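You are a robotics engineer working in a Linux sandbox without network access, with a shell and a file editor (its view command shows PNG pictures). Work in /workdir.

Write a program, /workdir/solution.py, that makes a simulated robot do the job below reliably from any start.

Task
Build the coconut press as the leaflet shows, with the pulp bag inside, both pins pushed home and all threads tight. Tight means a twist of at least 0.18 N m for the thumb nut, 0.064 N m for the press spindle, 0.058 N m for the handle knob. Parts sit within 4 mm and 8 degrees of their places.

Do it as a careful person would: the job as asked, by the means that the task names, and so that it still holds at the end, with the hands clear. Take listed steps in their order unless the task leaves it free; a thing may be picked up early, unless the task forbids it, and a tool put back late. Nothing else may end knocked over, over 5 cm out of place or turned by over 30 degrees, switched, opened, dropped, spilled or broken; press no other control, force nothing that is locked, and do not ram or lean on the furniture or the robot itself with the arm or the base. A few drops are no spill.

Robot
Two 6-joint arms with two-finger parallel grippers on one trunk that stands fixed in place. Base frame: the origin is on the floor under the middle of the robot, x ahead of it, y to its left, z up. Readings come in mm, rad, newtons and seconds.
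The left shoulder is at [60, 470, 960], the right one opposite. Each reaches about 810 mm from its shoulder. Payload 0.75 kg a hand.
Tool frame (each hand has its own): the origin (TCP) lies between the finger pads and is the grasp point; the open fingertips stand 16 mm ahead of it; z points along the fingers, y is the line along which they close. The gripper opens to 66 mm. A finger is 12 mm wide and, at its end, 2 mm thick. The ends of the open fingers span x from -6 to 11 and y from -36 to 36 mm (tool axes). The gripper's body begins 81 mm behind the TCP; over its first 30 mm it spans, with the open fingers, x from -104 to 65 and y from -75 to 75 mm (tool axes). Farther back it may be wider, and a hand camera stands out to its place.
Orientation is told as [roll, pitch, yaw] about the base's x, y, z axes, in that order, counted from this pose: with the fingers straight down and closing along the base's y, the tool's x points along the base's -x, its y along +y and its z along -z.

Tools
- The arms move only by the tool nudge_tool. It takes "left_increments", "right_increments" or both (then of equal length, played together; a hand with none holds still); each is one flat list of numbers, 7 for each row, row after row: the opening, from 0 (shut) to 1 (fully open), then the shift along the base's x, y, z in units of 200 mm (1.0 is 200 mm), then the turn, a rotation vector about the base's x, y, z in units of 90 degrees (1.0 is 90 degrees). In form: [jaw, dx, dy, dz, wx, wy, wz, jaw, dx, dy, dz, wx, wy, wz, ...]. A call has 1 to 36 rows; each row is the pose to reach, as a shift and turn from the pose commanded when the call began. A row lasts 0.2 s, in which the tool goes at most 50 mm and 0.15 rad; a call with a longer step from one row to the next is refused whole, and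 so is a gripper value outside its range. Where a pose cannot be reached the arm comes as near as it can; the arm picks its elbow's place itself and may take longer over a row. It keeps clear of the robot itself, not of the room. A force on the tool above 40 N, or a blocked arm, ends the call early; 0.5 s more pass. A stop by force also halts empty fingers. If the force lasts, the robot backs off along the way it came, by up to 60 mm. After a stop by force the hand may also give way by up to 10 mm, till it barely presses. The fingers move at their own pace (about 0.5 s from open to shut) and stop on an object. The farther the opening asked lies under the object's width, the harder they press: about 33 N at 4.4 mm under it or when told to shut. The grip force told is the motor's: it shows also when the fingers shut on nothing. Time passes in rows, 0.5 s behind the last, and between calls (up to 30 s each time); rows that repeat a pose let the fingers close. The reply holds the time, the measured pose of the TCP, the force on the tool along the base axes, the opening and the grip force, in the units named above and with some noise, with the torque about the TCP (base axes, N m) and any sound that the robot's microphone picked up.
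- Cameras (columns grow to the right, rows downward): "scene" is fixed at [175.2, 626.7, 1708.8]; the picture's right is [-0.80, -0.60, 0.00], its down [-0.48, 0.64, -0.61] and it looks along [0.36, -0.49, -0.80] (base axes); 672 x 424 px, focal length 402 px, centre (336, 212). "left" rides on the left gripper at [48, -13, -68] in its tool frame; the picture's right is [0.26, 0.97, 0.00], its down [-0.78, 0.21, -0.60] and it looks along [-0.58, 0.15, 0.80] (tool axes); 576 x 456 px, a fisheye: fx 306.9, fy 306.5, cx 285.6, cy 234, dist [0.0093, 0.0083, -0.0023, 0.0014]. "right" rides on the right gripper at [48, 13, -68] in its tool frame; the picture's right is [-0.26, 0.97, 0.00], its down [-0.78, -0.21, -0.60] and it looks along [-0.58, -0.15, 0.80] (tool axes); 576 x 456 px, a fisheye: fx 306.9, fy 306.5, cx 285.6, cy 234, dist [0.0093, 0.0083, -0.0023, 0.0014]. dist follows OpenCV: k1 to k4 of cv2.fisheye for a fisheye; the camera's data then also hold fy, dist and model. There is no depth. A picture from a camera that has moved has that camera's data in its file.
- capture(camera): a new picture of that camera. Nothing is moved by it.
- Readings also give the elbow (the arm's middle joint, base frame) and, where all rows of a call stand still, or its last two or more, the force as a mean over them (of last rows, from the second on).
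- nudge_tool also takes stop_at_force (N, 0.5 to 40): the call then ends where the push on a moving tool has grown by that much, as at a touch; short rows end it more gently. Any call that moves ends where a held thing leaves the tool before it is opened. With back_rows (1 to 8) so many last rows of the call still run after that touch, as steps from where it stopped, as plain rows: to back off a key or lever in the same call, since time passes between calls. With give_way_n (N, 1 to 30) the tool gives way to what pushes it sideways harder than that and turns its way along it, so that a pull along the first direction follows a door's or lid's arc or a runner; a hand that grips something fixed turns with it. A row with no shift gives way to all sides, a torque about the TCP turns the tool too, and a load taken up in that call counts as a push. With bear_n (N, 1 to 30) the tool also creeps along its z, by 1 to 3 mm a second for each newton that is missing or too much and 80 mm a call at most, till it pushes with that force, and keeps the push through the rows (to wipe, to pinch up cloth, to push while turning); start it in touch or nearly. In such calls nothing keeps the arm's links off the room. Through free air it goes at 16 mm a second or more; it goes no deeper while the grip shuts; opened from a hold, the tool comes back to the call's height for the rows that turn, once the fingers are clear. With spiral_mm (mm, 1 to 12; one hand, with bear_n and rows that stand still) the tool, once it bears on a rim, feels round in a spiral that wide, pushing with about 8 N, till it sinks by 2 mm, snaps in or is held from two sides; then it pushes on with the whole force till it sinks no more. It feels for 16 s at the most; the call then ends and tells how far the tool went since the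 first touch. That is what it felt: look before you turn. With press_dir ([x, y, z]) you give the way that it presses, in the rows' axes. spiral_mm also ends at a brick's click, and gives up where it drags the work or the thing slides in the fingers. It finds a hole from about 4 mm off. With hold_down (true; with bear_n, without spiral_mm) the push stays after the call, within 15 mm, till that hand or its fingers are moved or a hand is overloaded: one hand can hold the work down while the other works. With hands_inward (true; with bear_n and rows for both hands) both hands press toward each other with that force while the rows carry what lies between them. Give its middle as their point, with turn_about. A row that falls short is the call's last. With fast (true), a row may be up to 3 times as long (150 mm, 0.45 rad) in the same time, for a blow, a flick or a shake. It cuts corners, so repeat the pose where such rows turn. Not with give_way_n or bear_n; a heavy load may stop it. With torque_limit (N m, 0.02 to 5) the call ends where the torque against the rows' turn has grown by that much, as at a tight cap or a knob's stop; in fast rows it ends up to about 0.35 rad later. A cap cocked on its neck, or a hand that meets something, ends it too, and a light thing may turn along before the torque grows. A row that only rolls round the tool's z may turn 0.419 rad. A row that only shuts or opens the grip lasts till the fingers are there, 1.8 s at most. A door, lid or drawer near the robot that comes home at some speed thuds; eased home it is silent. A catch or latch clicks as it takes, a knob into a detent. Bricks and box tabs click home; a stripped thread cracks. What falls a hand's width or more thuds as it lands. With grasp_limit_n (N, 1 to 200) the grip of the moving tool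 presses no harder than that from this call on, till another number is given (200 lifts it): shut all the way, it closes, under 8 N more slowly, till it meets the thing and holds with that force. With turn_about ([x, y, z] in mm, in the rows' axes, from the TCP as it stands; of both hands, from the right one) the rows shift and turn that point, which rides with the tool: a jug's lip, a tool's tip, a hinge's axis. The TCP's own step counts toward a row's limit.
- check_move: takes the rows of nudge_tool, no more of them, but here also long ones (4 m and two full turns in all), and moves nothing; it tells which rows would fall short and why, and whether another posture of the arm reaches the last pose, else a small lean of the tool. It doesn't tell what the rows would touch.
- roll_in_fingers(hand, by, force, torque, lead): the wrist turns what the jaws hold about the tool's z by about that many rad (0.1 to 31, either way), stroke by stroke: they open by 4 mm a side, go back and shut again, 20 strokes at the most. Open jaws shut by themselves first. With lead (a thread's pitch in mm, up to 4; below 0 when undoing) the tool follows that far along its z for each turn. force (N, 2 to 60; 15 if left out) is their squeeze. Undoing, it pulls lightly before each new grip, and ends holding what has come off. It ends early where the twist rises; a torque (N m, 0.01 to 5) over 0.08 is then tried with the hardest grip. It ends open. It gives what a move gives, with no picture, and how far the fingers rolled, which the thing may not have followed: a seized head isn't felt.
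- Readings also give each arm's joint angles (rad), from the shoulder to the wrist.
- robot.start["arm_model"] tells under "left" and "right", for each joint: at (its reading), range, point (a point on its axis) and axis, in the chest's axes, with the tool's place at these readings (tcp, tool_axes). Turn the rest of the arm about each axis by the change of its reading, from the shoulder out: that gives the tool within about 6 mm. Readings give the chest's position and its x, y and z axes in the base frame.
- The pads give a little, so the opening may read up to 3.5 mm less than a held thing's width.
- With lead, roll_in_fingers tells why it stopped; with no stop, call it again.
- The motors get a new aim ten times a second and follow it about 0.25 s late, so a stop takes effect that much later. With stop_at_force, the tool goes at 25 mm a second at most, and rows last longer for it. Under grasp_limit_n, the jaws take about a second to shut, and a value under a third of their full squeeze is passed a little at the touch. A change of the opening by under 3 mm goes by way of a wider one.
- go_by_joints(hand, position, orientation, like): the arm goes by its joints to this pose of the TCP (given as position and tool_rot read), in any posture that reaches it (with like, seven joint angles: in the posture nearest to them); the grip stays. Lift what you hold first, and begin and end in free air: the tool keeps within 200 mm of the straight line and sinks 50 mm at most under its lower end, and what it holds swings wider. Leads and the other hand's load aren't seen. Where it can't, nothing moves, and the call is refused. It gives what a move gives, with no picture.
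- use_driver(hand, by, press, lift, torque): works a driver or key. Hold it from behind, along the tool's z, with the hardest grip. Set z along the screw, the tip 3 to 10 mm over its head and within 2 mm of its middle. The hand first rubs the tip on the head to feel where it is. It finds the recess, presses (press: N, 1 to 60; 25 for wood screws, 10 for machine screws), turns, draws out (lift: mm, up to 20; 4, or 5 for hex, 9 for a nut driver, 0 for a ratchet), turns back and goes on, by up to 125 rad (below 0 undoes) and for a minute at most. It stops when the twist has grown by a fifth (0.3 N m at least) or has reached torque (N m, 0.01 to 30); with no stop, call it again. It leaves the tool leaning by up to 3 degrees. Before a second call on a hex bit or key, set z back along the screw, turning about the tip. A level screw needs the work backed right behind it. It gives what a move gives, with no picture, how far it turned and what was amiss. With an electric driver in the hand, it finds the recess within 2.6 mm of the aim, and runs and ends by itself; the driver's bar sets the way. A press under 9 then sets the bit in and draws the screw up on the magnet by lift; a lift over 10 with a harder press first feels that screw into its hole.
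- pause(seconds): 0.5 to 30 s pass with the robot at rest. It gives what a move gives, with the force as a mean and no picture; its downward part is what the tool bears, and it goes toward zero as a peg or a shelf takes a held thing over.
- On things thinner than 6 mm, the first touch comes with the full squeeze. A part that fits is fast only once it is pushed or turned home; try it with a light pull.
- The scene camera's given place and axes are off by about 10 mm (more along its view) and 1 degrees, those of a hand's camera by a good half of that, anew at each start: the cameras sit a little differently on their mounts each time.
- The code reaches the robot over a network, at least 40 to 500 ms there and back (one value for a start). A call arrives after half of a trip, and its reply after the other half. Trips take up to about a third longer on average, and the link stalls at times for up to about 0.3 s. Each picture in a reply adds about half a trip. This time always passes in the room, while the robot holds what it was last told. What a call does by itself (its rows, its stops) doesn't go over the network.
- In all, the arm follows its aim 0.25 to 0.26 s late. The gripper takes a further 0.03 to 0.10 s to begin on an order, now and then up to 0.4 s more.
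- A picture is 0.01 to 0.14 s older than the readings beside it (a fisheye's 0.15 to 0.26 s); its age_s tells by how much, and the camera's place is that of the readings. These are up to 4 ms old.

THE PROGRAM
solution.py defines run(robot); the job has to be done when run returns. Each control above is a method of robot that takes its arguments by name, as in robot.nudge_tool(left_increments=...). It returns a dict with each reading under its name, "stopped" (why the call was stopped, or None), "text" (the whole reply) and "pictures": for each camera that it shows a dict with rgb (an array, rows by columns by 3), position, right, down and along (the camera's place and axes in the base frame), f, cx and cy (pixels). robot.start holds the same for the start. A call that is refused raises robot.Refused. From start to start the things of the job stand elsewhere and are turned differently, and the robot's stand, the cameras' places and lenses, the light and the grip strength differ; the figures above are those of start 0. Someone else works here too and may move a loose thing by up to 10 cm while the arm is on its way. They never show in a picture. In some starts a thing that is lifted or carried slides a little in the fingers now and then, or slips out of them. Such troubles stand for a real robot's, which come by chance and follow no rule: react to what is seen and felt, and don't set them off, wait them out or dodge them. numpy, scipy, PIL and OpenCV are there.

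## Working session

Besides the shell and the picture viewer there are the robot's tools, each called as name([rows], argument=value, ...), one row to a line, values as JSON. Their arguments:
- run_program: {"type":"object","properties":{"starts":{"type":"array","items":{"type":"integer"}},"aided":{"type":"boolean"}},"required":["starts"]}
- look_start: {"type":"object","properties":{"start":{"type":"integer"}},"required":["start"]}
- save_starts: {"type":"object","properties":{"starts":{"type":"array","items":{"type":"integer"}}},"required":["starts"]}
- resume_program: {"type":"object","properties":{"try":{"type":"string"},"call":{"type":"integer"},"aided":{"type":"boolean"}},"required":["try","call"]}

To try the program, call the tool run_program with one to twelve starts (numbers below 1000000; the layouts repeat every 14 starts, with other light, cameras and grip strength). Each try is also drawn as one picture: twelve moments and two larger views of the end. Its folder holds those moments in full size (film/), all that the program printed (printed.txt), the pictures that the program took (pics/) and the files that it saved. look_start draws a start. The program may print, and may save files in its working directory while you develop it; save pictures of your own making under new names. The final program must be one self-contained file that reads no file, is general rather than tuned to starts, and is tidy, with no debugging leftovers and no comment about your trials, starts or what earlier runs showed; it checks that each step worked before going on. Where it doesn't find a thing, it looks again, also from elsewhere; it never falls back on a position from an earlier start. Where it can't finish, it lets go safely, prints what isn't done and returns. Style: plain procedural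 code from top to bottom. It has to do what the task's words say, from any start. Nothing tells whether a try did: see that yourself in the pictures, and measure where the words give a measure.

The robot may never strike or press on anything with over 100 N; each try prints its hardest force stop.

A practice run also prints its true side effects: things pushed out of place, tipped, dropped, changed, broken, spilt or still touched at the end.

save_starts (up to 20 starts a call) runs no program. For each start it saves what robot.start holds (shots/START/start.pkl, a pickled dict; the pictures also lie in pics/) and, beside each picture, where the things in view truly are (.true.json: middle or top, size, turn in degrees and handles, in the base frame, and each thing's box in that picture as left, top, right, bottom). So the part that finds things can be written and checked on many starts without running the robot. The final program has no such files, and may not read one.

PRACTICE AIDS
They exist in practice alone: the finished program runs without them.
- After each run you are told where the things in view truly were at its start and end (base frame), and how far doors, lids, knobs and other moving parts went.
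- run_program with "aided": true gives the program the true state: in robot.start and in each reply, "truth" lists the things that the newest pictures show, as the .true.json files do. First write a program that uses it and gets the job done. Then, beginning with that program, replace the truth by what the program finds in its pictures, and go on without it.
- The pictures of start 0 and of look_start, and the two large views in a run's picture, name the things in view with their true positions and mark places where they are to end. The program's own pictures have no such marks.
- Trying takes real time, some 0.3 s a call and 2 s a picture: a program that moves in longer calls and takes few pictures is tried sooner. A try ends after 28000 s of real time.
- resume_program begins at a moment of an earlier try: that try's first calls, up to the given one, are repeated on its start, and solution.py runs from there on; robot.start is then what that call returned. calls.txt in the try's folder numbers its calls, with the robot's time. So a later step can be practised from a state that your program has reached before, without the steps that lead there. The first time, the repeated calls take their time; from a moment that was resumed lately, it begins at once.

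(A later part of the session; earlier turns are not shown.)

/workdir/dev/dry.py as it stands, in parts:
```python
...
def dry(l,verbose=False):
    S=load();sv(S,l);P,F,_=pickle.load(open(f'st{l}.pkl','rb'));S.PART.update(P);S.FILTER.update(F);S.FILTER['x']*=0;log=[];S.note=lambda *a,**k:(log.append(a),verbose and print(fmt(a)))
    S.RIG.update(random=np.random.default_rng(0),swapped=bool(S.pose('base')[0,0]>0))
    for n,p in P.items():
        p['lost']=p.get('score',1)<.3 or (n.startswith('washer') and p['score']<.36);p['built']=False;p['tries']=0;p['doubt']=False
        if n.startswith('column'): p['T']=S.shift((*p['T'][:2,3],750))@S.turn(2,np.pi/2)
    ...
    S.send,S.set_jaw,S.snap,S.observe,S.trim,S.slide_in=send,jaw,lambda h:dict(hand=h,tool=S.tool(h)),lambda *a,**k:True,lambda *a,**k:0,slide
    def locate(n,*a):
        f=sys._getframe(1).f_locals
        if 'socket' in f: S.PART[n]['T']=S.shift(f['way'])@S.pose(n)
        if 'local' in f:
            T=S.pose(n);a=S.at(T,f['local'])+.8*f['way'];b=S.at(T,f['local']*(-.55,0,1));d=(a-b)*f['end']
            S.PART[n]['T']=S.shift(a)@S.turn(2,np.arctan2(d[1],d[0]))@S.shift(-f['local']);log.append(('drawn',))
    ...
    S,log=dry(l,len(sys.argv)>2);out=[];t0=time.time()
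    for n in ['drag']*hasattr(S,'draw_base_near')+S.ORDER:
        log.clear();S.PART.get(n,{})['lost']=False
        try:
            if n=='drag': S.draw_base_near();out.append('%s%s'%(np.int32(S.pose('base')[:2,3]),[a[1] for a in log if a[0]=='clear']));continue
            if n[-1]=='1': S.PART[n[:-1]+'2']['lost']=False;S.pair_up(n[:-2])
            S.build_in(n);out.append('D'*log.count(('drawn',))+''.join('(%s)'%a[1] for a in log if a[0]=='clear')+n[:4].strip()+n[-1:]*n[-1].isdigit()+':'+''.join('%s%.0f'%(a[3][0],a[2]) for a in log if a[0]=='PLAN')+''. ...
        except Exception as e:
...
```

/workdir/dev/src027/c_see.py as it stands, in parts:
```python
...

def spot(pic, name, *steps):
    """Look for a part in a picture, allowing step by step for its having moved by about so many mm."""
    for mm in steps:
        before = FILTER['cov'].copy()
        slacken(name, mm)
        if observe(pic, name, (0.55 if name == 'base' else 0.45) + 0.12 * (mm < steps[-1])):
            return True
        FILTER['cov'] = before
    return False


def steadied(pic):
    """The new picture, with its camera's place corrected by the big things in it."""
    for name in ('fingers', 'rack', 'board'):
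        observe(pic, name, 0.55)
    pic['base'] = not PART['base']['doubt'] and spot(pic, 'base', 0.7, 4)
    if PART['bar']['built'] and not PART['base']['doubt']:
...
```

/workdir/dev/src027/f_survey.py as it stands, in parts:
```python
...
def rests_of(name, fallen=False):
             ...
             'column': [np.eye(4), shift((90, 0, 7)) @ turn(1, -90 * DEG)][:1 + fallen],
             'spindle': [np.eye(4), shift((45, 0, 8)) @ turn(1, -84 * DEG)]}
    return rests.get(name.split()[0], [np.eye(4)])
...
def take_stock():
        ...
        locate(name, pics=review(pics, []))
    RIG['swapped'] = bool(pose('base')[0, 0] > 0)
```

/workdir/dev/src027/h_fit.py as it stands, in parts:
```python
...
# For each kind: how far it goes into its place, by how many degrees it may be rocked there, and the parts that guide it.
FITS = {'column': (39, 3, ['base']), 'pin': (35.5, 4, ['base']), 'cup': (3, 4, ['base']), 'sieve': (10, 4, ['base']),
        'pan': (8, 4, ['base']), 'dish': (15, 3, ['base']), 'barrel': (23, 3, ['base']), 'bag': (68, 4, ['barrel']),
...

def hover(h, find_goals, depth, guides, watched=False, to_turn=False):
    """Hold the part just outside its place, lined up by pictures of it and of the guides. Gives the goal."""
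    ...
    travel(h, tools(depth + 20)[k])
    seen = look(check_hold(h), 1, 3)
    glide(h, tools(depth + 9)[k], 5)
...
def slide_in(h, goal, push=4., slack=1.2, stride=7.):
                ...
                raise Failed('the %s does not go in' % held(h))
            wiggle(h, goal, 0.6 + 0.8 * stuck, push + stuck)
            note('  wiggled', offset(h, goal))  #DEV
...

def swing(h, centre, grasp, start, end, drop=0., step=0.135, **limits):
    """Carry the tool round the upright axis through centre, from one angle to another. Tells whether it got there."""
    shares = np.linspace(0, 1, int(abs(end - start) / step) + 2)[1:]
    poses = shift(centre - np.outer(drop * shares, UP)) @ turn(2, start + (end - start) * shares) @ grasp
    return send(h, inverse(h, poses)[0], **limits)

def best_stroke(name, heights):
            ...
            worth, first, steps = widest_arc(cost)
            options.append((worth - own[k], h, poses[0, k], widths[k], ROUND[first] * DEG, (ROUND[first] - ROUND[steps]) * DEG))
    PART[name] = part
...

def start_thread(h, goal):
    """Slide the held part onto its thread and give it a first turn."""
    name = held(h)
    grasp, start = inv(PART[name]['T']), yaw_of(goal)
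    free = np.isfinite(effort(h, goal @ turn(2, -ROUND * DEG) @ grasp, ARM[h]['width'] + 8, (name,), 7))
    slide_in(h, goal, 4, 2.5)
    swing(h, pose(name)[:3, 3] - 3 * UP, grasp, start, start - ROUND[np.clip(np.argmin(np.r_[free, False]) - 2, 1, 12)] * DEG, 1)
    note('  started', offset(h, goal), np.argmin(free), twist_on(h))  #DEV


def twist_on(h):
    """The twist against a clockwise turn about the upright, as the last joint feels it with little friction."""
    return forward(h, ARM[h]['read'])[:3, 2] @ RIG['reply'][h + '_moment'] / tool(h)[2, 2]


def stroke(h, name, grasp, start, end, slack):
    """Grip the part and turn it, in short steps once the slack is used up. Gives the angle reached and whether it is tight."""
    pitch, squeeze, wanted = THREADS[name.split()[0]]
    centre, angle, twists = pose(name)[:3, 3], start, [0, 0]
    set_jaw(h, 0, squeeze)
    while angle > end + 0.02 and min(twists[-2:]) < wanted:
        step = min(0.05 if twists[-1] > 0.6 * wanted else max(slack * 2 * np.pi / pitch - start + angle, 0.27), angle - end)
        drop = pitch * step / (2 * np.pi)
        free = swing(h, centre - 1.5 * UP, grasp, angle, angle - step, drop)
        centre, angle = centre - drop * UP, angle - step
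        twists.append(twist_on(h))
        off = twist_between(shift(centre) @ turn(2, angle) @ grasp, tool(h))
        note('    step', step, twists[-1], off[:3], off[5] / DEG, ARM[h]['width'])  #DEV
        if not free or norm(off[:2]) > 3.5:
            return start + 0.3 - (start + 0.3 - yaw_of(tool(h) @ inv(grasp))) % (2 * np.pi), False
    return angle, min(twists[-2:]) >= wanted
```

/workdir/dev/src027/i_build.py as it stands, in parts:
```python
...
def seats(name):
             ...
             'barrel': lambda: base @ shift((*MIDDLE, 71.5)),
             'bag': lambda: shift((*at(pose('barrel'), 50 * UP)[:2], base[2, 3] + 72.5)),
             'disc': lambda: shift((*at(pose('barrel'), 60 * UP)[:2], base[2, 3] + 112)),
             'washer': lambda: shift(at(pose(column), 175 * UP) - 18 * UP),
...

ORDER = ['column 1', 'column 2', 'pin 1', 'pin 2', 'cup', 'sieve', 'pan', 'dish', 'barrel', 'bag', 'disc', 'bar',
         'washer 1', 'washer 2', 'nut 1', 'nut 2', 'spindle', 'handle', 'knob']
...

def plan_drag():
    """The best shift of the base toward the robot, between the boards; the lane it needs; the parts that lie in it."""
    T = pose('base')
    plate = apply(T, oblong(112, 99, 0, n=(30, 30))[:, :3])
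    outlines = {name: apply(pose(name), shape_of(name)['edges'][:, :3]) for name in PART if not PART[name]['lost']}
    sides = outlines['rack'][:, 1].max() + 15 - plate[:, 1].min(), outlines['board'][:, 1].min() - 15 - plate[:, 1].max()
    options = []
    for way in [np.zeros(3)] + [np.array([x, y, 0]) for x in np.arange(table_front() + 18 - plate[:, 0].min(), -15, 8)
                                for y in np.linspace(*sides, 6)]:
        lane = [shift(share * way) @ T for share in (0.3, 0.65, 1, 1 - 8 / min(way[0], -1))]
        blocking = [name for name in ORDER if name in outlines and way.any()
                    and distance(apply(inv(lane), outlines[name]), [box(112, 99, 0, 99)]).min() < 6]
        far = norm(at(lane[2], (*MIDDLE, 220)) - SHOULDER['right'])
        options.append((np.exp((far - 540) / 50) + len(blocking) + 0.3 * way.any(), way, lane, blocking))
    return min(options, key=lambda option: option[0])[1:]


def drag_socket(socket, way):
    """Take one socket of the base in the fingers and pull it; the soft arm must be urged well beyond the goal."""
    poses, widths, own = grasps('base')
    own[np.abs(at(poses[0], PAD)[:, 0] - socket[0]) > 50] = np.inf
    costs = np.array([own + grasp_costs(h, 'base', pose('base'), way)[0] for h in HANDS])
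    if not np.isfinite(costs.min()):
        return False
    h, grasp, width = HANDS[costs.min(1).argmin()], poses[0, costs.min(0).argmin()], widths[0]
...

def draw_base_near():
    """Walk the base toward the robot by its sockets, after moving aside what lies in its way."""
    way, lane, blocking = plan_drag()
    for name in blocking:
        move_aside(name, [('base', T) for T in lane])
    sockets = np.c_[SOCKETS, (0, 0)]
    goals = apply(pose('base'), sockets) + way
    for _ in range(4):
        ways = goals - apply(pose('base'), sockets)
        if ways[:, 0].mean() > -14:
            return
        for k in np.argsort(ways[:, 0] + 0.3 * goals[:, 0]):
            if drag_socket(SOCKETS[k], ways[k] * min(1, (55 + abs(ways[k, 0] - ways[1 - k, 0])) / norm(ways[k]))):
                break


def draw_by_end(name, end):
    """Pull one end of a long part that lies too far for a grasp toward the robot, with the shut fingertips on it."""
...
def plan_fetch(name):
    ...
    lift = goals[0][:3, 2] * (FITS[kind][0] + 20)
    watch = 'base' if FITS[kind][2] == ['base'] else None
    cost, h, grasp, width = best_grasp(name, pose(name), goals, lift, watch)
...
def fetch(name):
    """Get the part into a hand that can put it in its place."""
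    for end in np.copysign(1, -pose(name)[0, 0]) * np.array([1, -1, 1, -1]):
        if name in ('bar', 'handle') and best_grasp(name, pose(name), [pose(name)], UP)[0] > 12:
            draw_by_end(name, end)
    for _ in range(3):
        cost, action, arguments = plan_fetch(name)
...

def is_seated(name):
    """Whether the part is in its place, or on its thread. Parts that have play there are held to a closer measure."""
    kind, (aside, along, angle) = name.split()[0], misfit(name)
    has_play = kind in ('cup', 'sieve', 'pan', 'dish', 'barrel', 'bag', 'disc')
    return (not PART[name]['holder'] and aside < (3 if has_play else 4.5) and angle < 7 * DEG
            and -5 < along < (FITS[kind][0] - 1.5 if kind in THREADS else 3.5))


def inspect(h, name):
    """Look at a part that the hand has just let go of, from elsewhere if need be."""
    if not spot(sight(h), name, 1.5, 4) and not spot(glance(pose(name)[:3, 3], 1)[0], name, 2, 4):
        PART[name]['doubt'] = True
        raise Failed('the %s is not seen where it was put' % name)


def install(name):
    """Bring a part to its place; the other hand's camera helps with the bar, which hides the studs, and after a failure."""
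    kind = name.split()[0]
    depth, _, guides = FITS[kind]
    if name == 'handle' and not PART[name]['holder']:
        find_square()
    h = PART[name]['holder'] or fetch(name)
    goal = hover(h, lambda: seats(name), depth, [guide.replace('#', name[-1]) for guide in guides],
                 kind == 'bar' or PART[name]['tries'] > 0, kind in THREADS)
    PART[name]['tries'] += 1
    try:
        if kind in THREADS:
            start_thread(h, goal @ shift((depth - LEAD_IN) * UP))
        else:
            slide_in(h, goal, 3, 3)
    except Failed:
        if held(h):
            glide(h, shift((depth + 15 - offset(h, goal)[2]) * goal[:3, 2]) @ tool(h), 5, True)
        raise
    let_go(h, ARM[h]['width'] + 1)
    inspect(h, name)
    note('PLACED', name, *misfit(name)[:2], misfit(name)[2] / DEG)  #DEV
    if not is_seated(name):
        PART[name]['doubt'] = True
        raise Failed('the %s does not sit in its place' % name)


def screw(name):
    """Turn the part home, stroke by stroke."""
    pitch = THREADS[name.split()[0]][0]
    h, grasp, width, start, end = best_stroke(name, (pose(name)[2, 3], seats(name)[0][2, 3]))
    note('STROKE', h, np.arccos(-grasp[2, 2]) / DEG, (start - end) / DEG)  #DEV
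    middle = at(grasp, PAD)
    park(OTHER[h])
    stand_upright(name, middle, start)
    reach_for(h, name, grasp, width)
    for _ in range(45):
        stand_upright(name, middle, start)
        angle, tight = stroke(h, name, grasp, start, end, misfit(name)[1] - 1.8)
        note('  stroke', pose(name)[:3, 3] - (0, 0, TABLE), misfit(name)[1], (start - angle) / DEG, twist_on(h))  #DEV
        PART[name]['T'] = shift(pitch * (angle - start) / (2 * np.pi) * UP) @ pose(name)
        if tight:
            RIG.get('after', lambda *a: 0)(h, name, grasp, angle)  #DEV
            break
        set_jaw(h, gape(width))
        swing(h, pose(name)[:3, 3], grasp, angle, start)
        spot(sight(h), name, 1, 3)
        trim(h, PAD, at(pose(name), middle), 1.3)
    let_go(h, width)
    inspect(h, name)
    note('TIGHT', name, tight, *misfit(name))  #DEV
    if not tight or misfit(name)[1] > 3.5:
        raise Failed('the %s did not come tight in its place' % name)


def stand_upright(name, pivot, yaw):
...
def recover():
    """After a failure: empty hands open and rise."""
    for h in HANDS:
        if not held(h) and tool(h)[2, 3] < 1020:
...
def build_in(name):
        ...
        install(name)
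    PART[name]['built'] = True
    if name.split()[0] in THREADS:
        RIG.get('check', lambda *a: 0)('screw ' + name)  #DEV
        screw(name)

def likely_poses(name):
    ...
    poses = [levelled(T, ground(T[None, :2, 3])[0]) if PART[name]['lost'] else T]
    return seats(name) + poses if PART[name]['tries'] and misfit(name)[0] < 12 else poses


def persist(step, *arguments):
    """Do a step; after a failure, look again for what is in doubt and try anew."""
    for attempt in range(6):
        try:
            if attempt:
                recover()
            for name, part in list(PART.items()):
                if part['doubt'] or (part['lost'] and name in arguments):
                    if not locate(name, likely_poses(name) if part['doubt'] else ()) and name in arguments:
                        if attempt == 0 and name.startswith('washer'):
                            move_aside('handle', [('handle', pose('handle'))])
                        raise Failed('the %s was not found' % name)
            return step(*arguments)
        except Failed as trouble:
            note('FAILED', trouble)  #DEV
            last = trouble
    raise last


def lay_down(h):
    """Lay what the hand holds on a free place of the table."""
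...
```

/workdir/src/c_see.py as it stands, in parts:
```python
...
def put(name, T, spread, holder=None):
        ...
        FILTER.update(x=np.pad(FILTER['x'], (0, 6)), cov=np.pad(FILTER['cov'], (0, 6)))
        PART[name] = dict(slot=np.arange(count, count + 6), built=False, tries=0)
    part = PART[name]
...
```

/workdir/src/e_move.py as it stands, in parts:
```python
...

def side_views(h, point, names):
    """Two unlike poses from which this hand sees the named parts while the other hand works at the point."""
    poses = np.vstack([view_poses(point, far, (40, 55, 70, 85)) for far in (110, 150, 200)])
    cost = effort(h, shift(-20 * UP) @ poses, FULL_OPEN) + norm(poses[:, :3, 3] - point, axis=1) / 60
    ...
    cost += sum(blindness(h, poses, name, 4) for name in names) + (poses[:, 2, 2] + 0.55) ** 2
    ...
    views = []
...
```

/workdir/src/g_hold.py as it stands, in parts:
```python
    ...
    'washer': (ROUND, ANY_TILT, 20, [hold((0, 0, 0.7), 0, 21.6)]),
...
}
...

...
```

```bash
cd /workdir/dev; python - <<'E'
from ed import *
fn('c','spot','''
def spot(pic, name, *steps):
    """Look for a part that may have moved by about so many mm; a larger step must match clearly better."""
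    before, best = FILTER['cov'], (0.5 if name == 'base' else 0.45,)
    for mm in steps:
        if best[0] < 0.72:
            FILTER['cov'] = before.copy()
            slacken(name, mm, pic['hand'])
            found = measure(pic, name)
            if found[0] > best[0] + 0.1 * (mm > steps[0]):
                best = found
    FILTER['cov'] = before
    if best[1:]:
        learn(pic, *best[1:])
    return bool(best[1:])
''')
rep('e','''def side_views(h, point, names):
    """Two unlike poses from which this hand sees the named parts while the other hand works at the point."""
''','''def side_views(h, point, names, way):
    """Two unlike poses from which this hand sees the named parts, clear of the other hand as that goes on by way."""
    centres, radii = balls_now(OTHER[h])
    swept = np.hstack([centres, centres + way]), np.r_[radii, radii - 15]
''')
rep('e',"balls(h, q, FULL_OPEN), balls_now(OTHER[h])) < 55)","balls(h, q, FULL_OPEN), swept) < 55)")
rep('f',"""             'spindle': [np""","""             'nut': [np.eye(4), shift((7, 0, 13.7)) @ turn(1, -90 * DEG)][:1 + fallen],
             'knob': [np.eye(4), shift((8, 0, 12)) @ turn(1, -90 * DEG)][:1 + fallen],
             'spindle': [np""")
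rep('f',"    RIG['swapped'] = bool(pose('base')[0, 0] > 0)","    RIG.update(swapped=bool(pose('base')[0, 0] > 0), first_yaw=yaw_of(pose('base')))")
# ---- hold
rep('g',"'nut': (ROUND, ANY_TILT, 200,","'nut': (ROUND, ANY_TILT, 20,")
rep('g',"'knob': (ROUND, ANY_TILT, 200,","'knob': (ROUND, ANY_TILT, 20,")
fn('g','check_hold','''
def is_held(pic, name):
    """Feel for the part in the fingers and look at it: it may have slid, and a squat one may have swung across them."""
    h = pic['hand']
    if ARM[h]['width'] < PART[name]['width'] - 4:
        return False
    if name.split()[0] in ('nut', 'knob'):
        across = pic['tool'] @ shift((4, 0, 12)) @ turn(1, (-np.pi / 2, np.pi / 2)) @ shift(-7.5 * UP)
        match, _, T = ranked([fit([pic], name, T, np.diag(LOOSE ** 2))[::-1] for T in across])[0]
        if match > max(measure(pic, name)[0] + 0.08, 0.78):
            note('SWIVEL', name, match)  #DEV
            put(name, inv(pic['tool']) @ T, LOOSE / 3, h)
    return spot(pic, name, 1.5, 4) or spot(pic, name, 7)


def check_hold(h):
    """Make sure that the hand still has its part. Gives the picture."""
    name, pic = held(h), sight(h)
    if not is_held(pic, name) and ARM[h]['width'] < max(PART[name]['width'] - 4, 3):
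        lose(name)
    return pic
''')
rep('g',"if ARM[h]['width'] < PART[name]['width'] - 4 or not spot(sight(h), name, 1.5, 4, 7):","if not is_held(sight(h), name) and (name != 'bag' or ARM[h]['width'] < 6):")
fn('g','free_spots','''
def free_spots(name, keep_out=(), rest=np.eye(4)):
    """Poses on level ground with room for the part and the fingers, where both hands reach them or the nearer one does."""
    spots, form = np.dstack([MAP, ground(MAP)])[::2, ::2], shape_of(name)
    floor, half = spots[..., 2].copy(), int(form['radius'] / CELL / 2) + 4
    room = 3 * np.minimum(spots[..., 0] - table_front() - 4, 540 - np.abs(spots[..., 1]))
    for other, T in [(n, pose(n)) for n, part in PART.items() if n != name and not part['lost']] + list(keep_out):
        solids = shape_of(other)['solids'][other in ('rack', 'board'):]
        room = np.minimum(room, distance(apply(inv(T), spots), solids - (0, 0, 0, 0, 0, 80, 0)))
    far = [norm(spots - SHOULDER[h], axis=-1) for h in (nearer_hand(name), OTHER[nearer_hand(name)])]
    both, one = np.maximum(*far), np.abs(far[0] - 440)
    yaws, out = np.unique(np.arange(0, 180, 30) * (form['turns'] if rest[2, 2] > 0.99 else 2)), []
    for lie in turn(2, yaws * DEG) @ rest:
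        patch = np.zeros((2 * half + 1,) * 2, np.uint8)
        cv2.fillConvexPoly(patch, np.int32(surround(name, lie, 7)[:, 1::-1] / CELL / 2 + half + 0.5), 1)
        gap = cv2.erode(room, patch) * (cv2.dilate(floor, patch) == cv2.erode(floor, patch))
        cost = np.where(gap > 5, 4 * np.maximum(28 - gap, 0), np.inf)
        for aim in [both, one] + [both, both, both, one] * (len(yaws) == 1):
            if np.isfinite(cost.min()):
                best = spots.reshape(-1, 3)[np.argmin(cost + aim)]
                cost[norm(spots - best, axis=-1) < 45] = np.inf
                out.append(shift(best) @ lie)
    return out


def nearer_hand(name):
    return min(HANDS, key=lambda h: norm(pose(name)[:3, 3] - SHOULDER[h]))


def lay_down(h):
    """Lay what the hand holds on a free place; a small part may be let go aslant, as it rights itself."""
    name = held(h)
    size = shape_of(name)['radius']
    places = np.reshape(free_spots(name, (), rests_of(name, size > 30)[-1]), (-1, 1, 1, 4, 4))
    turns, slants = turn(2, DEG * np.array(HOLDS[name.split()[0]][0]))[:, None], np.linspace(-1, 1, 7)
    swivels = shift(PAD) @ turn(1, slants * min(20 / size, 0.8)) @ shift(-PAD)
    tools = (shift(np.outer(1 + 6 * np.abs(slants), UP)) @ places @ turns @ inv(PART[name]['T']) @ swivels).reshape(-1, 4, 4)
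    cost = effort(h, tools, ARM[h]['width'] + 8, (name,)) + strain(h, shift(30 * UP) @ tools)
    cost += np.resize(6 * np.abs(slants), len(cost))
    if not np.isfinite(cost).any():
        raise Failed('there is no place to lay down the %s' % name)
    note('LAY', name, cost.min(), tools[cost.argmin()][:3, 3])  #DEV
    park(OTHER[h])
    travel(h, shift(30 * UP) @ tools[cost.argmin()])
    glide(h, tools[cost.argmin()], 5, True)
    let_go(h, ARM[h]['width'] + 1)
    PART[name]['doubt'] = True
''')
fn('i','lay_down','')
# ---- fit
s=open('/workdir/src/h_fit.py').read();a=s.index("FITS = {");b=s.index("def hover")
open('/workdir/src/h_fit.py','w').write(s[:a]+'''FITS = {'column': (39, 3, ['base']), 'pin': (35.5, 4, ['base', 'column #']), 'cup': (3, 4, ['base']),
        'sieve': (10, 4, ['base', 'cup']), 'pan': (8, 4, ['base']), 'dish': (15, 3, ['base', 'pan']),
        'barrel': (23, 3, ['base', 'dish']), 'bag': (68, 4, ['barrel']), 'disc': (29, 6, ['barrel']),
        'bar': (40, 1, ['column 1', 'column 2']), 'washer': (22, 12, ['column #']), 'nut': (16, 12, ['column #']),
        'spindle': (22, 8, ['bar']), 'handle': (24, 10, ['spindle']), 'knob': (11, 12, ['spindle', 'handle'])}
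HAS_PLAY = ('cup', 'sieve', 'pan', 'dish', 'barrel', 'bag', 'disc')
# For each threaded kind: its pitch, its number of turns, the squeeze in N for tightening it, and the twist in N m that it gets.
THREADS = {'nut': (1.25, 6, 32, 0.28), 'spindle': (4, 4, 19, 0.14), 'knob': (1, 6, 19, 0.13)}


'''+s[b:])
fn('h','hover','''
def look(pic, name, guides, *steps):
    """Correct a held part and its guides by a picture. Tells whether the place for it was seen."""
    if not spot(pic, name, 0.5) and name in HAS_PLAY + ('bar',):
        spot(pic, name, 2.5)
    return any([pic['base']] + [spot(pic, guide, *steps[:1 if guide.startswith('column') else 2])
                                for guide in guides if guide != 'base'])


def hover(h, find_goals, depth, guides, watched=False, to_turn=False):
    """Hold the part just outside its place, lined up by pictures of it and of the guides. Gives the goal."""
    name = held(h)
    turns = turn(2, DEG * np.array(HOLDS[name.split()[0]][0]))

    def tools(height):
        return (np.array(find_goals())[:, None] @ turns @ shift(height * UP) @ inv(PART[name]['T'])).reshape(-1, 4, 4)

    cost = sum(effort(h, T, ARM[h]['width'] + 6, (name,), 7) for T in (tools(1), tools(depth + 14), backed(tools(0), 20)))
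    cost += blindness(h, tools(depth + 10), 'base') * ('base' in guides)
    if not np.isfinite(cost.min()):
        lay_down(h)
        raise Failed('the %s could not be put in as it was held' % name)
    k = widest_arc(cost)[1] if to_turn else cost.argmin()
    park(OTHER[h])
    travel(h, tools(depth + (20 if np.isfinite(strain(h, tools(depth + 20)[k])) else 14))[k])
    seen = look(check_hold(h), name, guides, 1, 3) or not guides
    glide(h, tools(depth + 9)[k], 5)
    place, way = at(find_goals()[0], 0.7 * depth * UP), (tools(0)[k] - tool(h))[:3, 3]
    views = side_views(OTHER[h], place, guides + [name], way) if watched or not seen else []
    for view in views:
        travel(OTHER[h], view)
        seen |= look(sight(OTHER[h]), name, guides, 0.5, 2)
    if not seen:
        PART['base']['doubt'] = True
        raise Failed('the place for the %s was not seen' % name)
    eye = OTHER[h] if views else h
    if not views:
        look(sight(eye), name, guides, 0.5)
    glide(h, tools(depth + 4)[k], 5)
    for _ in range(bool(guides) + bool(views)):
        look(sight(eye), name, guides, 0.2)
        trim(h, tools(depth + 3)[k], PART[name]['T'][:3, 3], 0.5, find_goals()[0][:3, 2])
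        note('  lined', twist_between(tools(depth + 3)[k], tool(h)) / np.repeat([1, DEG], 3))  #DEV
    return tools(0)[k] @ PART[name]['T']
''')
rep('h',"""            wiggle(h, goal, 0.6""","""            if stuck == 2:
                check_hold(h)
            wiggle(h, goal, 0.6""")
rep('h',"worth - own[k], h,","worth - 2 * own[k], h,")
fn('h','start_thread','''
def start_thread(h, goal):
    """Slide the held part onto its thread and give it a first turn."""
    name = held(h)
    pitch, turns = THREADS[name.split()[0]][:2]
    goal, grasp, start = shift(pitch * turns * UP) @ goal, inv(PART[name]['T']), yaw_of(goal)
    free = np.isfinite(effort(h, goal @ turn(2, -ROUND * DEG) @ grasp, ARM[h]['width'] + 8, (name,), 7))
    angle = ROUND[np.clip(np.argmin(np.r_[free, False]) - 2, 1, 12)] * DEG
    slide_in(h, goal, 4, 2.5)
    swing(h, pose(name)[:3, 3] - 3 * UP, inv(PART[name]['T']), start, start - angle, 1)
    PART[name]['slack'] = 2 * np.pi * (turns - 0.03) - angle
    note('  started', offset(h, goal), np.argmin(free), twist_on(h))  #DEV
''')
fn('h','stroke','''
def stroke(h, name, grasp, start, end, slack):
    """Grip the part and turn it: lightly through the slack, else in short steps. Gives the angle and whether it is tight."""
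    pitch, _, squeeze, wanted = THREADS[name.split()[0]]
    centre, angle, twists = pose(name)[:3, 3], start, [0, 0]
    if slack > 0.3:
        squeeze, end = 16, max(end, start - slack)
    set_jaw(h, 0, squeeze)
    while angle > end + 0.02 and min(twists[-2:]) < wanted:
        step = min(0.06 if twists[-1] > 0.6 * wanted else max(slack, 0.2), angle - end)
        drop = pitch * step / (2 * np.pi)
        free = swing(h, centre - 1.5 * UP, grasp, angle, angle - step, drop)
        centre, angle = centre - drop * UP, angle - step
        twists.append(twist_on(h))
        off = twist_between(shift(centre) @ turn(2, angle) @ grasp, tool(h))
        note('    step', step, twists[-1], off[:3], off[5] / DEG, ARM[h]['width'])  #DEV
        if not free or norm(off[:2]) > 3.5:
            angle += off[5]
            break
    return angle, min(twists[-2:]) >= wanted
''')
rep('h',"def swing(h, centre, grasp, start, end, drop=0., step=0.135, **limits):","def swing(h, centre, grasp, start, end, drop=0.):")
rep('h',"int(abs(end - start) / step) + 2","int(abs(end - start) / 0.14) + 2")
rep('h',"inverse(h, poses)[0], **limits)","inverse(h, poses)[0])")
rep('a',", **limits","",0)
# ---- build
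rep('i',"shift((*at(pose('barrel'), 50 * UP)[:2], base[2, 3] + 72.5))","base @ shift((*MIDDLE, 72.5))")
rep('i',"shift((*at(pose('barrel'), 60 * UP)[:2], base[2, 3] + 112))","base @ shift((*MIDDLE, 112))")
rep('i','''ORDER = [''','''def entries(name):
    """The seats, moved sideways to the middle of the part that this one goes into."""
    outer = FITS[name.split()[0]][2][-1]
    if outer not in HAS_PLAY:
        return seats(name)
    mouth = at(pose(outer), shape_of(outer)['level'] * UP)
    return [shift((mouth - T[:3, 3]) * (0.7, 0.7, 0)) @ T for T in seats(name)]


ORDER = [''')
fn('i','plan_drag','''
def plan_drag():
    """Poses through which the base best goes toward the robot, between the boards, and the parts that lie in that lane."""
    def remoteness(U):
        points = np.array([(*MIDDLE, 220)] + [(x, y, z) for x, _ in SOCKETS for y, z in ((-25, 46), (33, 190))])
        left, right = [norm(apply(U, points) - SHOULDER[h], axis=1) for h in HANDS]
        return np.exp((np.r_[right[0], np.minimum(left, right)[1:]] - (540, 690, 640, 690, 640)) / 50).sum()

    T = pose('base')
    outlines = {name: apply(pose(name), shape_of(name)['edges'][:, :3]) for name in PART if not PART[name]['lost']}
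    near = [name for name in ORDER if name in outlines and norm((pose(name) - T)[:2, 3]) < 400]
    options = [(remoteness(T) - 0.3, [T, T], [])]
    for change in (0, -9, 9, -18, 18):
        turned = shift(T[:3, 3]) @ turn(2, RIG['first_yaw'] + change * DEG)
        x, y = apply(turned, oblong(112, 99, 0, n=(30, 30))[:, :3]).T[:2]
        sides = outlines['rack'][:, 1].max() + 15 - y.min(), outlines['board'][:, 1].min() - 15 - y.max()
        for margin in np.arange(-14, max(x.min() - table_front(), 20), 8):
            for aside in np.linspace(*sides, 6):
                goal = shift((table_front() + margin - x.min(), aside, 0)) @ turned
                lane = [twisted(T, share * twist_between(T, goal)) for share in (0.3, 0.65, 1, 1.1)]
                blocking = [name for name in near if distance(apply(inv(lane), outlines[name]), [box(112, 99, 0, 99)]).min() < 6]
                options.append((remoteness(goal) + len(blocking) + abs(change) / 40 + max(18 - margin, 0) / 16, lane, blocking))
    return min(options, key=lambda option: option[0])[1:]
''')
fn('i','draw_base_near','''
def draw_base_near():
    """Walk the base toward the robot by its sockets, after moving aside what lies in its way."""
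    lane, blocking = plan_drag()
    note('DRAG', pose('base')[:2, 3], lane[-2][:2, 3], RIG['first_yaw'] / DEG, yaw_of(lane[-2]) / DEG)  #DEV
    for name in blocking:
        move_aside(name, [('base', T) for T in lane])
    sockets = np.c_[SOCKETS, (0, 0)]
    for pull in range(6):
        ways = apply(lane[-2], sockets) - apply(pose('base'), sockets)
        left = norm(ways, axis=1)
        if left.max() < 14 + 2 * pull:
            return
        for k in np.argsort(0.2 * apply(lane[-2], sockets)[:, 0] * (pull == 0) - left):
            if drag_socket(SOCKETS[k], ways[k] * min(1, (55 + abs(left[0] - left[1])) / left[k])):
                break
''')
fn('i','draw_by_end','''
def plan_draw(h, name):
    """The best way to pull a long part round by one end: the point on it, the shift, and the tool's pose about the point."""
    poses, _, own = grasps(name)

    def awkwardness(U):
        return min(np.min(grasp_costs(h, name, U, 45 * UP) + own), 15) + inverse(h, U @ poses[:, own < 1.6])[1].min() / 25

    corner = shape_of(name)['edges'][:, :3].max(0)
    outline = oblong(*corner[:2], 4, n=(40, 5))[:, :3]
    T = levelled(pose(name), max(pose(name)[2, 3], ground(apply(pose(name), 0.7 * outline)[:, :2]).max()))
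    tightest, options = min(gaps_to_room(apply(T[None], outline), 0, (name,)).min(), 0) - 1.5, []
    for end in (-1, 1):
        local = corner * (0.85 * end, 0, 1)
        point, arm = at(T, local), 1.3 * end * corner[0] * complex(*T[:2, 0])
        for way in np.vstack([ring(far, 0, n=12)[:, :3] for far in (25, 50, 80)]):
            path = np.array([shift(point + step) @ turn(2, np.angle(1 + complex(*step[:2]) / arm)) @ shift(-point) @ T
                             for step in np.outer(np.linspace(0.15, 1.1, 8), way)])
            if way[:2] @ T[:2, 0] * end > -0.5 * norm(way) and gaps_to_room(apply(path, outline), 0, (name,)).min() > tightest:
                options.append((awkwardness(path[-2]) + norm(way) / 60, local, way))
    heading, tilt = np.array(np.meshgrid(ROUND, ANY_TILT)).reshape(2, -1) * DEG
    tools = tool_pose((0, 0, 0), heading, tilt) @ shift(-np.c_[3 + 4 * np.sign(tilt), 0 * tilt, 16 + 0 * tilt])
    worst = awkwardness(pose(name)) - 1
    for worth, local, way in sorted(options, key=lambda option: option[0]):
        if worth < worst:
            steps = at(pose(name), local) + [-5 * UP, 25 * UP, way - 5 * UP, way + 25 * UP]
            cost = sum(effort(h, shift(step) @ tools, 0, (name,)) for step in steps) + tilt ** 2
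            if cost.min() < 9:
                note('DRAW', name, worst + 1, worth, cost.min(), local, way)  #DEV
                return local, way, tools[cost.argmin()]
    return None


def draw_by_end(h, name, local, way, attitude):
    """Pull one end of a long part over the table, with the shut fingertips on it."""
    park(OTHER[h])
    set_jaw(h, 30)
    travel(h, shift(at(pose(name), local) + 25 * UP) @ attitude)
    if spot(sight(h), name, 2, 5):
        T = shift(at(pose(name), local)) @ attitude
        set_jaw(h, 0)
        glide(h, shift(2 * UP) @ T, 5)
        steps = [share * way - 13 * UP for share in np.linspace(0, 1, 16)] + [way, way + 15 * UP, way + 30 * UP]
        send(h, inverse(h, shift(steps[:1] + steps) @ T)[0])
        set_jaw(h, 40)
    locate(name, [pose(name), shift(way / 2) @ pose(name)])
''')
rep('i',"'base' if FITS[kind][2] == ['base'] else None","'base' if 'base' in FITS[kind][2] else None")
rep('i',"""    for end in np.copysign(1, -pose(name)[0, 0]) * np.array([1, -1, 1, -1]):
        if name in ('bar', 'handle') and best_grasp(name, pose(name), [pose(name)], UP)[0] > 12:
            draw_by_end(name, end)
""","""    h = nearer_hand(name)
    for _ in range(4 * (name in ('bar', 'handle'))):
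        plan = np.min(grasp_costs(h, name, pose(name), 45 * UP) + grasps(name)[2]) > 5 and plan_draw(h, name)
        if not plan:
            break
        draw_by_end(h, name, *plan)
""")
fn('i','is_seated','''
def is_seated(name):
    """Whether the part is in its place, or on its thread. Parts that have play there are held to a closer measure."""
    kind, (aside, along, angle) = name.split()[0], misfit(name)
    most_aside, most_angle = (3, 7 * DEG) if kind in HAS_PLAY else (7, 16 * DEG)
    return (not PART[name]['holder'] and aside < most_aside and angle < most_angle
            and -6 < along < (FITS[kind][0] - 1.5 if kind in THREADS else 3.5))


def eyes_on(name):
    return [h for h in HANDS if norm((tool(h) - pose(name))[:3, 3]) < 260]


def settle(h, goal):
    """Centre a part that has play in its place; it first nudges the one round it to the middle, if that stands aside."""
    name = held(h)
    guides = FITS[name][2]
    for eye in eyes_on(name):
        look(sight(eye), name, guides, 0.7, 2)
    way = (seats(name)[0] - pose(name))[:3, 3] * (1, 1, 0)
    nudge = (seats(name)[0] - entries(name)[0])[:3, 3]
    ways = [way + 3.7 * nudge / norm(nudge), way] if name in ('barrel', 'disc') and norm(nudge) > 1.4 else [way]
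    note('  settle', way, nudge / 0.7)  #DEV
    if len(ways) > 1 or norm(way) > 0.9:
        here = shift((pose(name) - goal)[:3, 3] + 1.2 * UP) @ goal @ inv(PART[name]['T'])
        for way in ways:
            trim(h, shift(way) @ here, PART[name]['T'][:3, 3], 0.6, UP)
''')
fn('i','inspect','''
def inspect(name):
    """Look at a part that a hand has just let go of, from elsewhere if need be."""
    seen = False
    for eye in eyes_on(name):
        seen |= spot(sight(eye), name, 0.3 if seen else 1.5, 4)
    if not seen and not spot(glance(pose(name)[:3, 3], 1)[0], name, 2, 4):
        PART[name]['doubt'] = True
        raise Failed('the %s is not seen where it was put' % name)
''')
fn('i','install','''
def install(name):
    """Bring a part to its place; the other hand's camera helps with parts that hide their place, and after a failure."""
    kind = name.split()[0]
    depth, _, guides = FITS[kind]
    if name == 'handle' and not PART[name]['holder']:
        find_square()
    h = PART[name]['holder'] or fetch(name)
    PART[name]['tries'] += 1
    goal = hover(h, lambda: entries(name), depth, [guide.replace('#', name[-1]) for guide in guides],
                 kind in ('pin', 'bag', 'disc', 'bar') or PART[name]['tries'] > 1, kind in THREADS)
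    try:
        if kind in THREADS:
            start_thread(h, goal)
        elif kind in HAS_PLAY:
            slide_in(h, goal, 1.5, 3.5)
            settle(h, goal)
        else:
            slide_in(h, goal, 6 if kind == 'pin' else 3, 3.5)
    except Failed:
        if held(h):
            glide(h, shift((depth + 15 - offset(h, goal)[2]) * goal[:3, 2]) @ tool(h), 5, True)
        raise
    let_go(h, ARM[h]['width'] + 1)
    inspect(name)
    note('PLACED', name, *misfit(name)[:2], misfit(name)[2] / DEG)  #DEV
    if not is_seated(name):
        PART[name]['doubt'] = True
        raise Failed('the %s does not sit in its place' % name)
''')
fn('i','screw','''
def screw(name):
    """Turn the part home, stroke by stroke, till it feels tight in two grips running."""
    pitch, part, snug, done = THREADS[name.split()[0]][0], PART[name], False, False
    h, grasp, width, start, end = best_stroke(name, (pose(name)[2, 3], seats(name)[0][2, 3]))
    note('STROKE', h, np.arccos(-grasp[2, 2]) / DEG, (start - end) / DEG)  #DEV
    middle = at(grasp, PAD)
    park(OTHER[h])
    stand_upright(name, middle, start)
    reach_for(h, name, grasp, width)
    for _ in range(60):
        stand_upright(name, middle, start)
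        trim(h, pose(name) @ grasp, PAD, 1.3)
        angle, tight = stroke(h, name, grasp, start, end, max(part['slack'], (misfit(name)[1] - 3) * 2 * np.pi / pitch))
        note('  stroke', pose(name)[:3, 3] - (0, 0, TABLE), misfit(name)[1], (start - angle) / DEG, part['slack'])  #DEV
        part.update(T=shift(pitch * (angle - start) / (2 * np.pi) * UP) @ pose(name), slack=part['slack'] + angle - start)
        snug, done = tight, snug and tight and start - angle < 0.9
        if done:
            break
        set_jaw(h, gape(width))
        swing(h, pose(name)[:3, 3], grasp, angle, start)
        spot(sight(h), name, 1, 3)
    let_go(h, width)
    inspect(name)
    note('TIGHT', name, done, *misfit(name), part['slack'] / 2 / np.pi)  #DEV
    if not done or misfit(name)[1] > 3.5:
        raise Failed('the %s did not come tight in its place' % name)
''')
rep('c',"built=False, tries=0)","built=False, tries=0, slack=0.)")
rep('i','''    """After a failure: empty hands open and rise."""
''','''    """After a failure, the base may have been pushed; empty hands open and rise."""
    if 'base' in PART:
        slacken('base', 1)
''')
rep('i',"""    PART[name]['built'] = True
""","""    PART[name]['built'] = True
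    if name.startswith('column'):
        tie(name, seats(name)[0], (0.4, 0.4, 0.6, 0.005, 0.005, 0.02))
""")
rep('i',"if PART[name]['tries'] and misfit(name)[0] < 12 else","if PART[name]['tries'] and misfit(name)[0] < 15 else")
fn('i','persist','''
def persist(step, *arguments):
    """Do a step; after a failure, look again for what is in doubt and try anew."""
    for attempt in range(8):
        try:
            if attempt:
                recover()
            for name, part in list(PART.items()):
                if part['doubt'] or (part['lost'] and name in arguments):
                    if name.startswith('washer') and not part['doubt'] and not RIG.get('uncovered'):
                        move_aside('handle', [('handle', pose('handle'))])
                        RIG['uncovered'] = True
                    if not locate(name, likely_poses(name) if part['doubt'] else ()) and name in arguments:
                        raise Failed('the %s was not found' % name)
            return step(*arguments)
        except (Failed, RIG['robot'].Refused) as trouble:
            note('FAILED', trouble)  #DEV
            reason = str(trouble)
    raise Failed(reason)
''')
E
python - <<'E'
s=open('dry.py').read()
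s=s.replace("swapped=bool(S.pose('base')[0,0]>0))","swapped=bool(S.pose('base')[0,0]>0),first_yaw=S.yaw_of(S.pose('base')))")
s=s.replace("p['tries']=0;","p['tries']=0;p['slack']=0;")
s=s.replace("    def locate(n,*a):","    S.spot=S.is_held=lambda *a:True\n    def locate(n,*a):")
s=s.replace("if 'socket' in f: S.PART[n]['T']=S.shift(f['way'])@S.pose(n)","""if 'socket' in f:
            T=S.pose(n);k=np.r_[f['socket'],0];a=S.at(T,k)+f['way'];b=S.at(T,k*(-1,1,1))+.15*f['way'];d=(a-b)*np.sign(k[0]);S.PART[n]['T']=S.shift(a)@S.turn(2,np.arctan2(d[1],d[0]))@S.shift(-k);log.append(('pull',))""")
s=s.replace("*f['end']","*np.sign(f['local'][0])")
s=s.replace("'%s%s'%(np.int32(S.pose('base')[:2,3]),","'%s%d>%d x%d%s'%(np.int32(S.pose('base')[:2,3]),S.RIG['first_yaw']/S.DEG,S.yaw_of(S.pose('base'))/S.DEG,log.count(('pull',)),")
s=s.replace("'D'*log.count(('drawn',))","''.join('D%.0f>%.0f'%a[2:4] for a in log if a[0]=='DRAW')")
open('dry.py','w').write(s)
E
time bash D
```

```text
/workdir/src/i_build.py:123: RuntimeWarning: divide by zero encountered in scalar divide
  if drag_socket(SOCKETS[k], ways[k] * min(1, (55 + abs(left[0] - left[1])) / left[k])):
0 [468  14]6>7 x6['bag', 'washer 2', 'knob'] colu1:h6 D43>41D41>34D35>32bar:p9 wash1:p6 nut1:p7/l40,105/l0,300/l30,150/l40,150 18
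1 [399  31]-90>-92 x3['cup', 'nut 1'] colu1:h5 pin1:p6 bar:c14p3/l0,300/r0,300/l25,150/l25,135 21
2 [409   8]-87>-89 x3['bag'] colu2:h5 wash2:p7/r0,300/l0,300/l35,135/l40,135 11
3 [406  14]-89>-90 x3['nut 2'] colu2:h5 pin2:h6 bar:p6/r0,300/l0,300/l30,135/l35,135 12
4 [439 -17]94>93 x3[] (spindle)pin1:p2 pin2:h10/r0,300/l0,300/r15,165/r20,135 14
5 [367   2]-91>-90 x3['cup', 'nut 1']/l0,300/r0,300/l30,150/l25,135 14
6 [388 -35]-3>-5 x2['washer 1', 'spindle']/r40,120/l0,300/r20,150/r20,135 12
7 [415   2]-90>-88 x3['sieve'] colu1:h6 wash1:p7/l0,300/r0,300/l40,135/r30,105 13
8 [440  -7]-178>-178 x2['sieve', 'nut 1'] pin1:h6 D43>34D36>34D34>33bar:p9/r35,90/r0,300 spin:p6/r20,150 hand:p7/r20,135 27
9 [432  15]3>0 x2['nut 1', 'knob'] colu1:p6 D31>23bar:p4/l35,105/l0,300/l15,165/l20,150 14
10 [410  10]-91>-89 x3['sieve', 'bag', 'nut 1'] colu1:h6 D46>35D41>30D34>26D28>22bar:p7/l0,300/r0,300/l30,135/l40,135 27
11 [472   7]-12>0 x3[] colu1:h7 cup:p7 pan:c4p2 D34>32D32>30bar:p10/l45,90/l0,300/l35,135/l30,120 15
12 [372 -35]-89>-90 x3['disc']/r0,300/l0,300 spin:p9/r0,300/r15,165 11
13 [390 -56]0>0 x3['sieve', 'nut 2'] cup:p6 D33>29bar:p6/r30,120/r0,300/r0,300/r20,165 13
real	2m0.614s
user	3m42.005s
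sys	0m1.012s
```

```bash
cd /workdir; ls; ls dev; wc -l src/*.py; cat solution.py; cat dev/from
```

```text
dev
pics
runs
shots
solution.py
src
start0
D
D.json
D13.json
D3.json
D5.json
L
R
S
__pycache__
ba.py
boxcal.py
c.py
cal.pkl
cal13.npy
cal3.npy
cal5.npy
cam.py
carve.py
cd.pkl
cen.py
ck
col.py
cp10.pkl
cp2.pkl
cp5.pkl
cp6.pkl
dims.py
dry.py
e.py
ed.py
edge.py
eg.py
eg2.py
ev.py
f.py
fing.py
fit13.pkl
fit3.pkl
fit5.pkl
fr1.py
fr2.py
fr3.py
fr4.py
fr5.py
fr6.py
from
g1.py
g10.pkl
g2.pkl
g2.py
g3.py
g4.py
g5.pkl
g5.py
g6.pkl
harness.py
k1.py
kin.py
kn.py
meas.pkl
models0.py
off.py
ortho.py
par.sh
q.py
rec.py
rel.py
rob0.py
sfm.py
sfm2.py
sheet.py
src027
st0.pkl
st1.pkl
st10.pkl
st11.pkl
st12.pkl
st13.pkl
st2.pkl
st3.pkl
st4.pkl
st5.pkl
st6.pkl
st7.pkl
st8.pkl
st9.pkl
sv0.pkl
sv1.pkl
sv10.pkl
sv11.pkl
sv12.pkl
sv13.pkl
sv2.pkl
sv3.pkl
sv4.pkl
sv5.pkl
sv6.pkl
sv7.pkl
sv8.pkl
sv9.pkl
t1.py
t2.py
t3.py
t4.py
t5.py
t6.py
t7.py
t8.py
tr.py
tr_0_left.pkl
tr_0_right.pkl
tr_13_left.pkl
tr_13_right.pkl
tr_1_left.pkl
tr_1_right.pkl
tr_3_left.pkl
tr_3_right.pkl
tr_5_left.pkl
tr_5_right.pkl
tr_8_left.pkl
tr_8_right.pkl
v.py
why.py
wrap.py
wrap_resume.py
wrapper.py
wt.py
   263 src/a_core.py
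   130 src/b_shapes.py
   348 src/c_see.py
   165 src/d_find.py
   232 src/e_move.py
   193 src/f_survey.py
   281 src/g_hold.py
   163 src/h_fit.py
   433 src/i_build.py
  2208 total
import sys; sys.path.insert(0,'/workdir/dev')
from harness import *
@guarded
def run(robot): go(robot,*eval(open('/workdir/dev/from').read()))
'knob',
```

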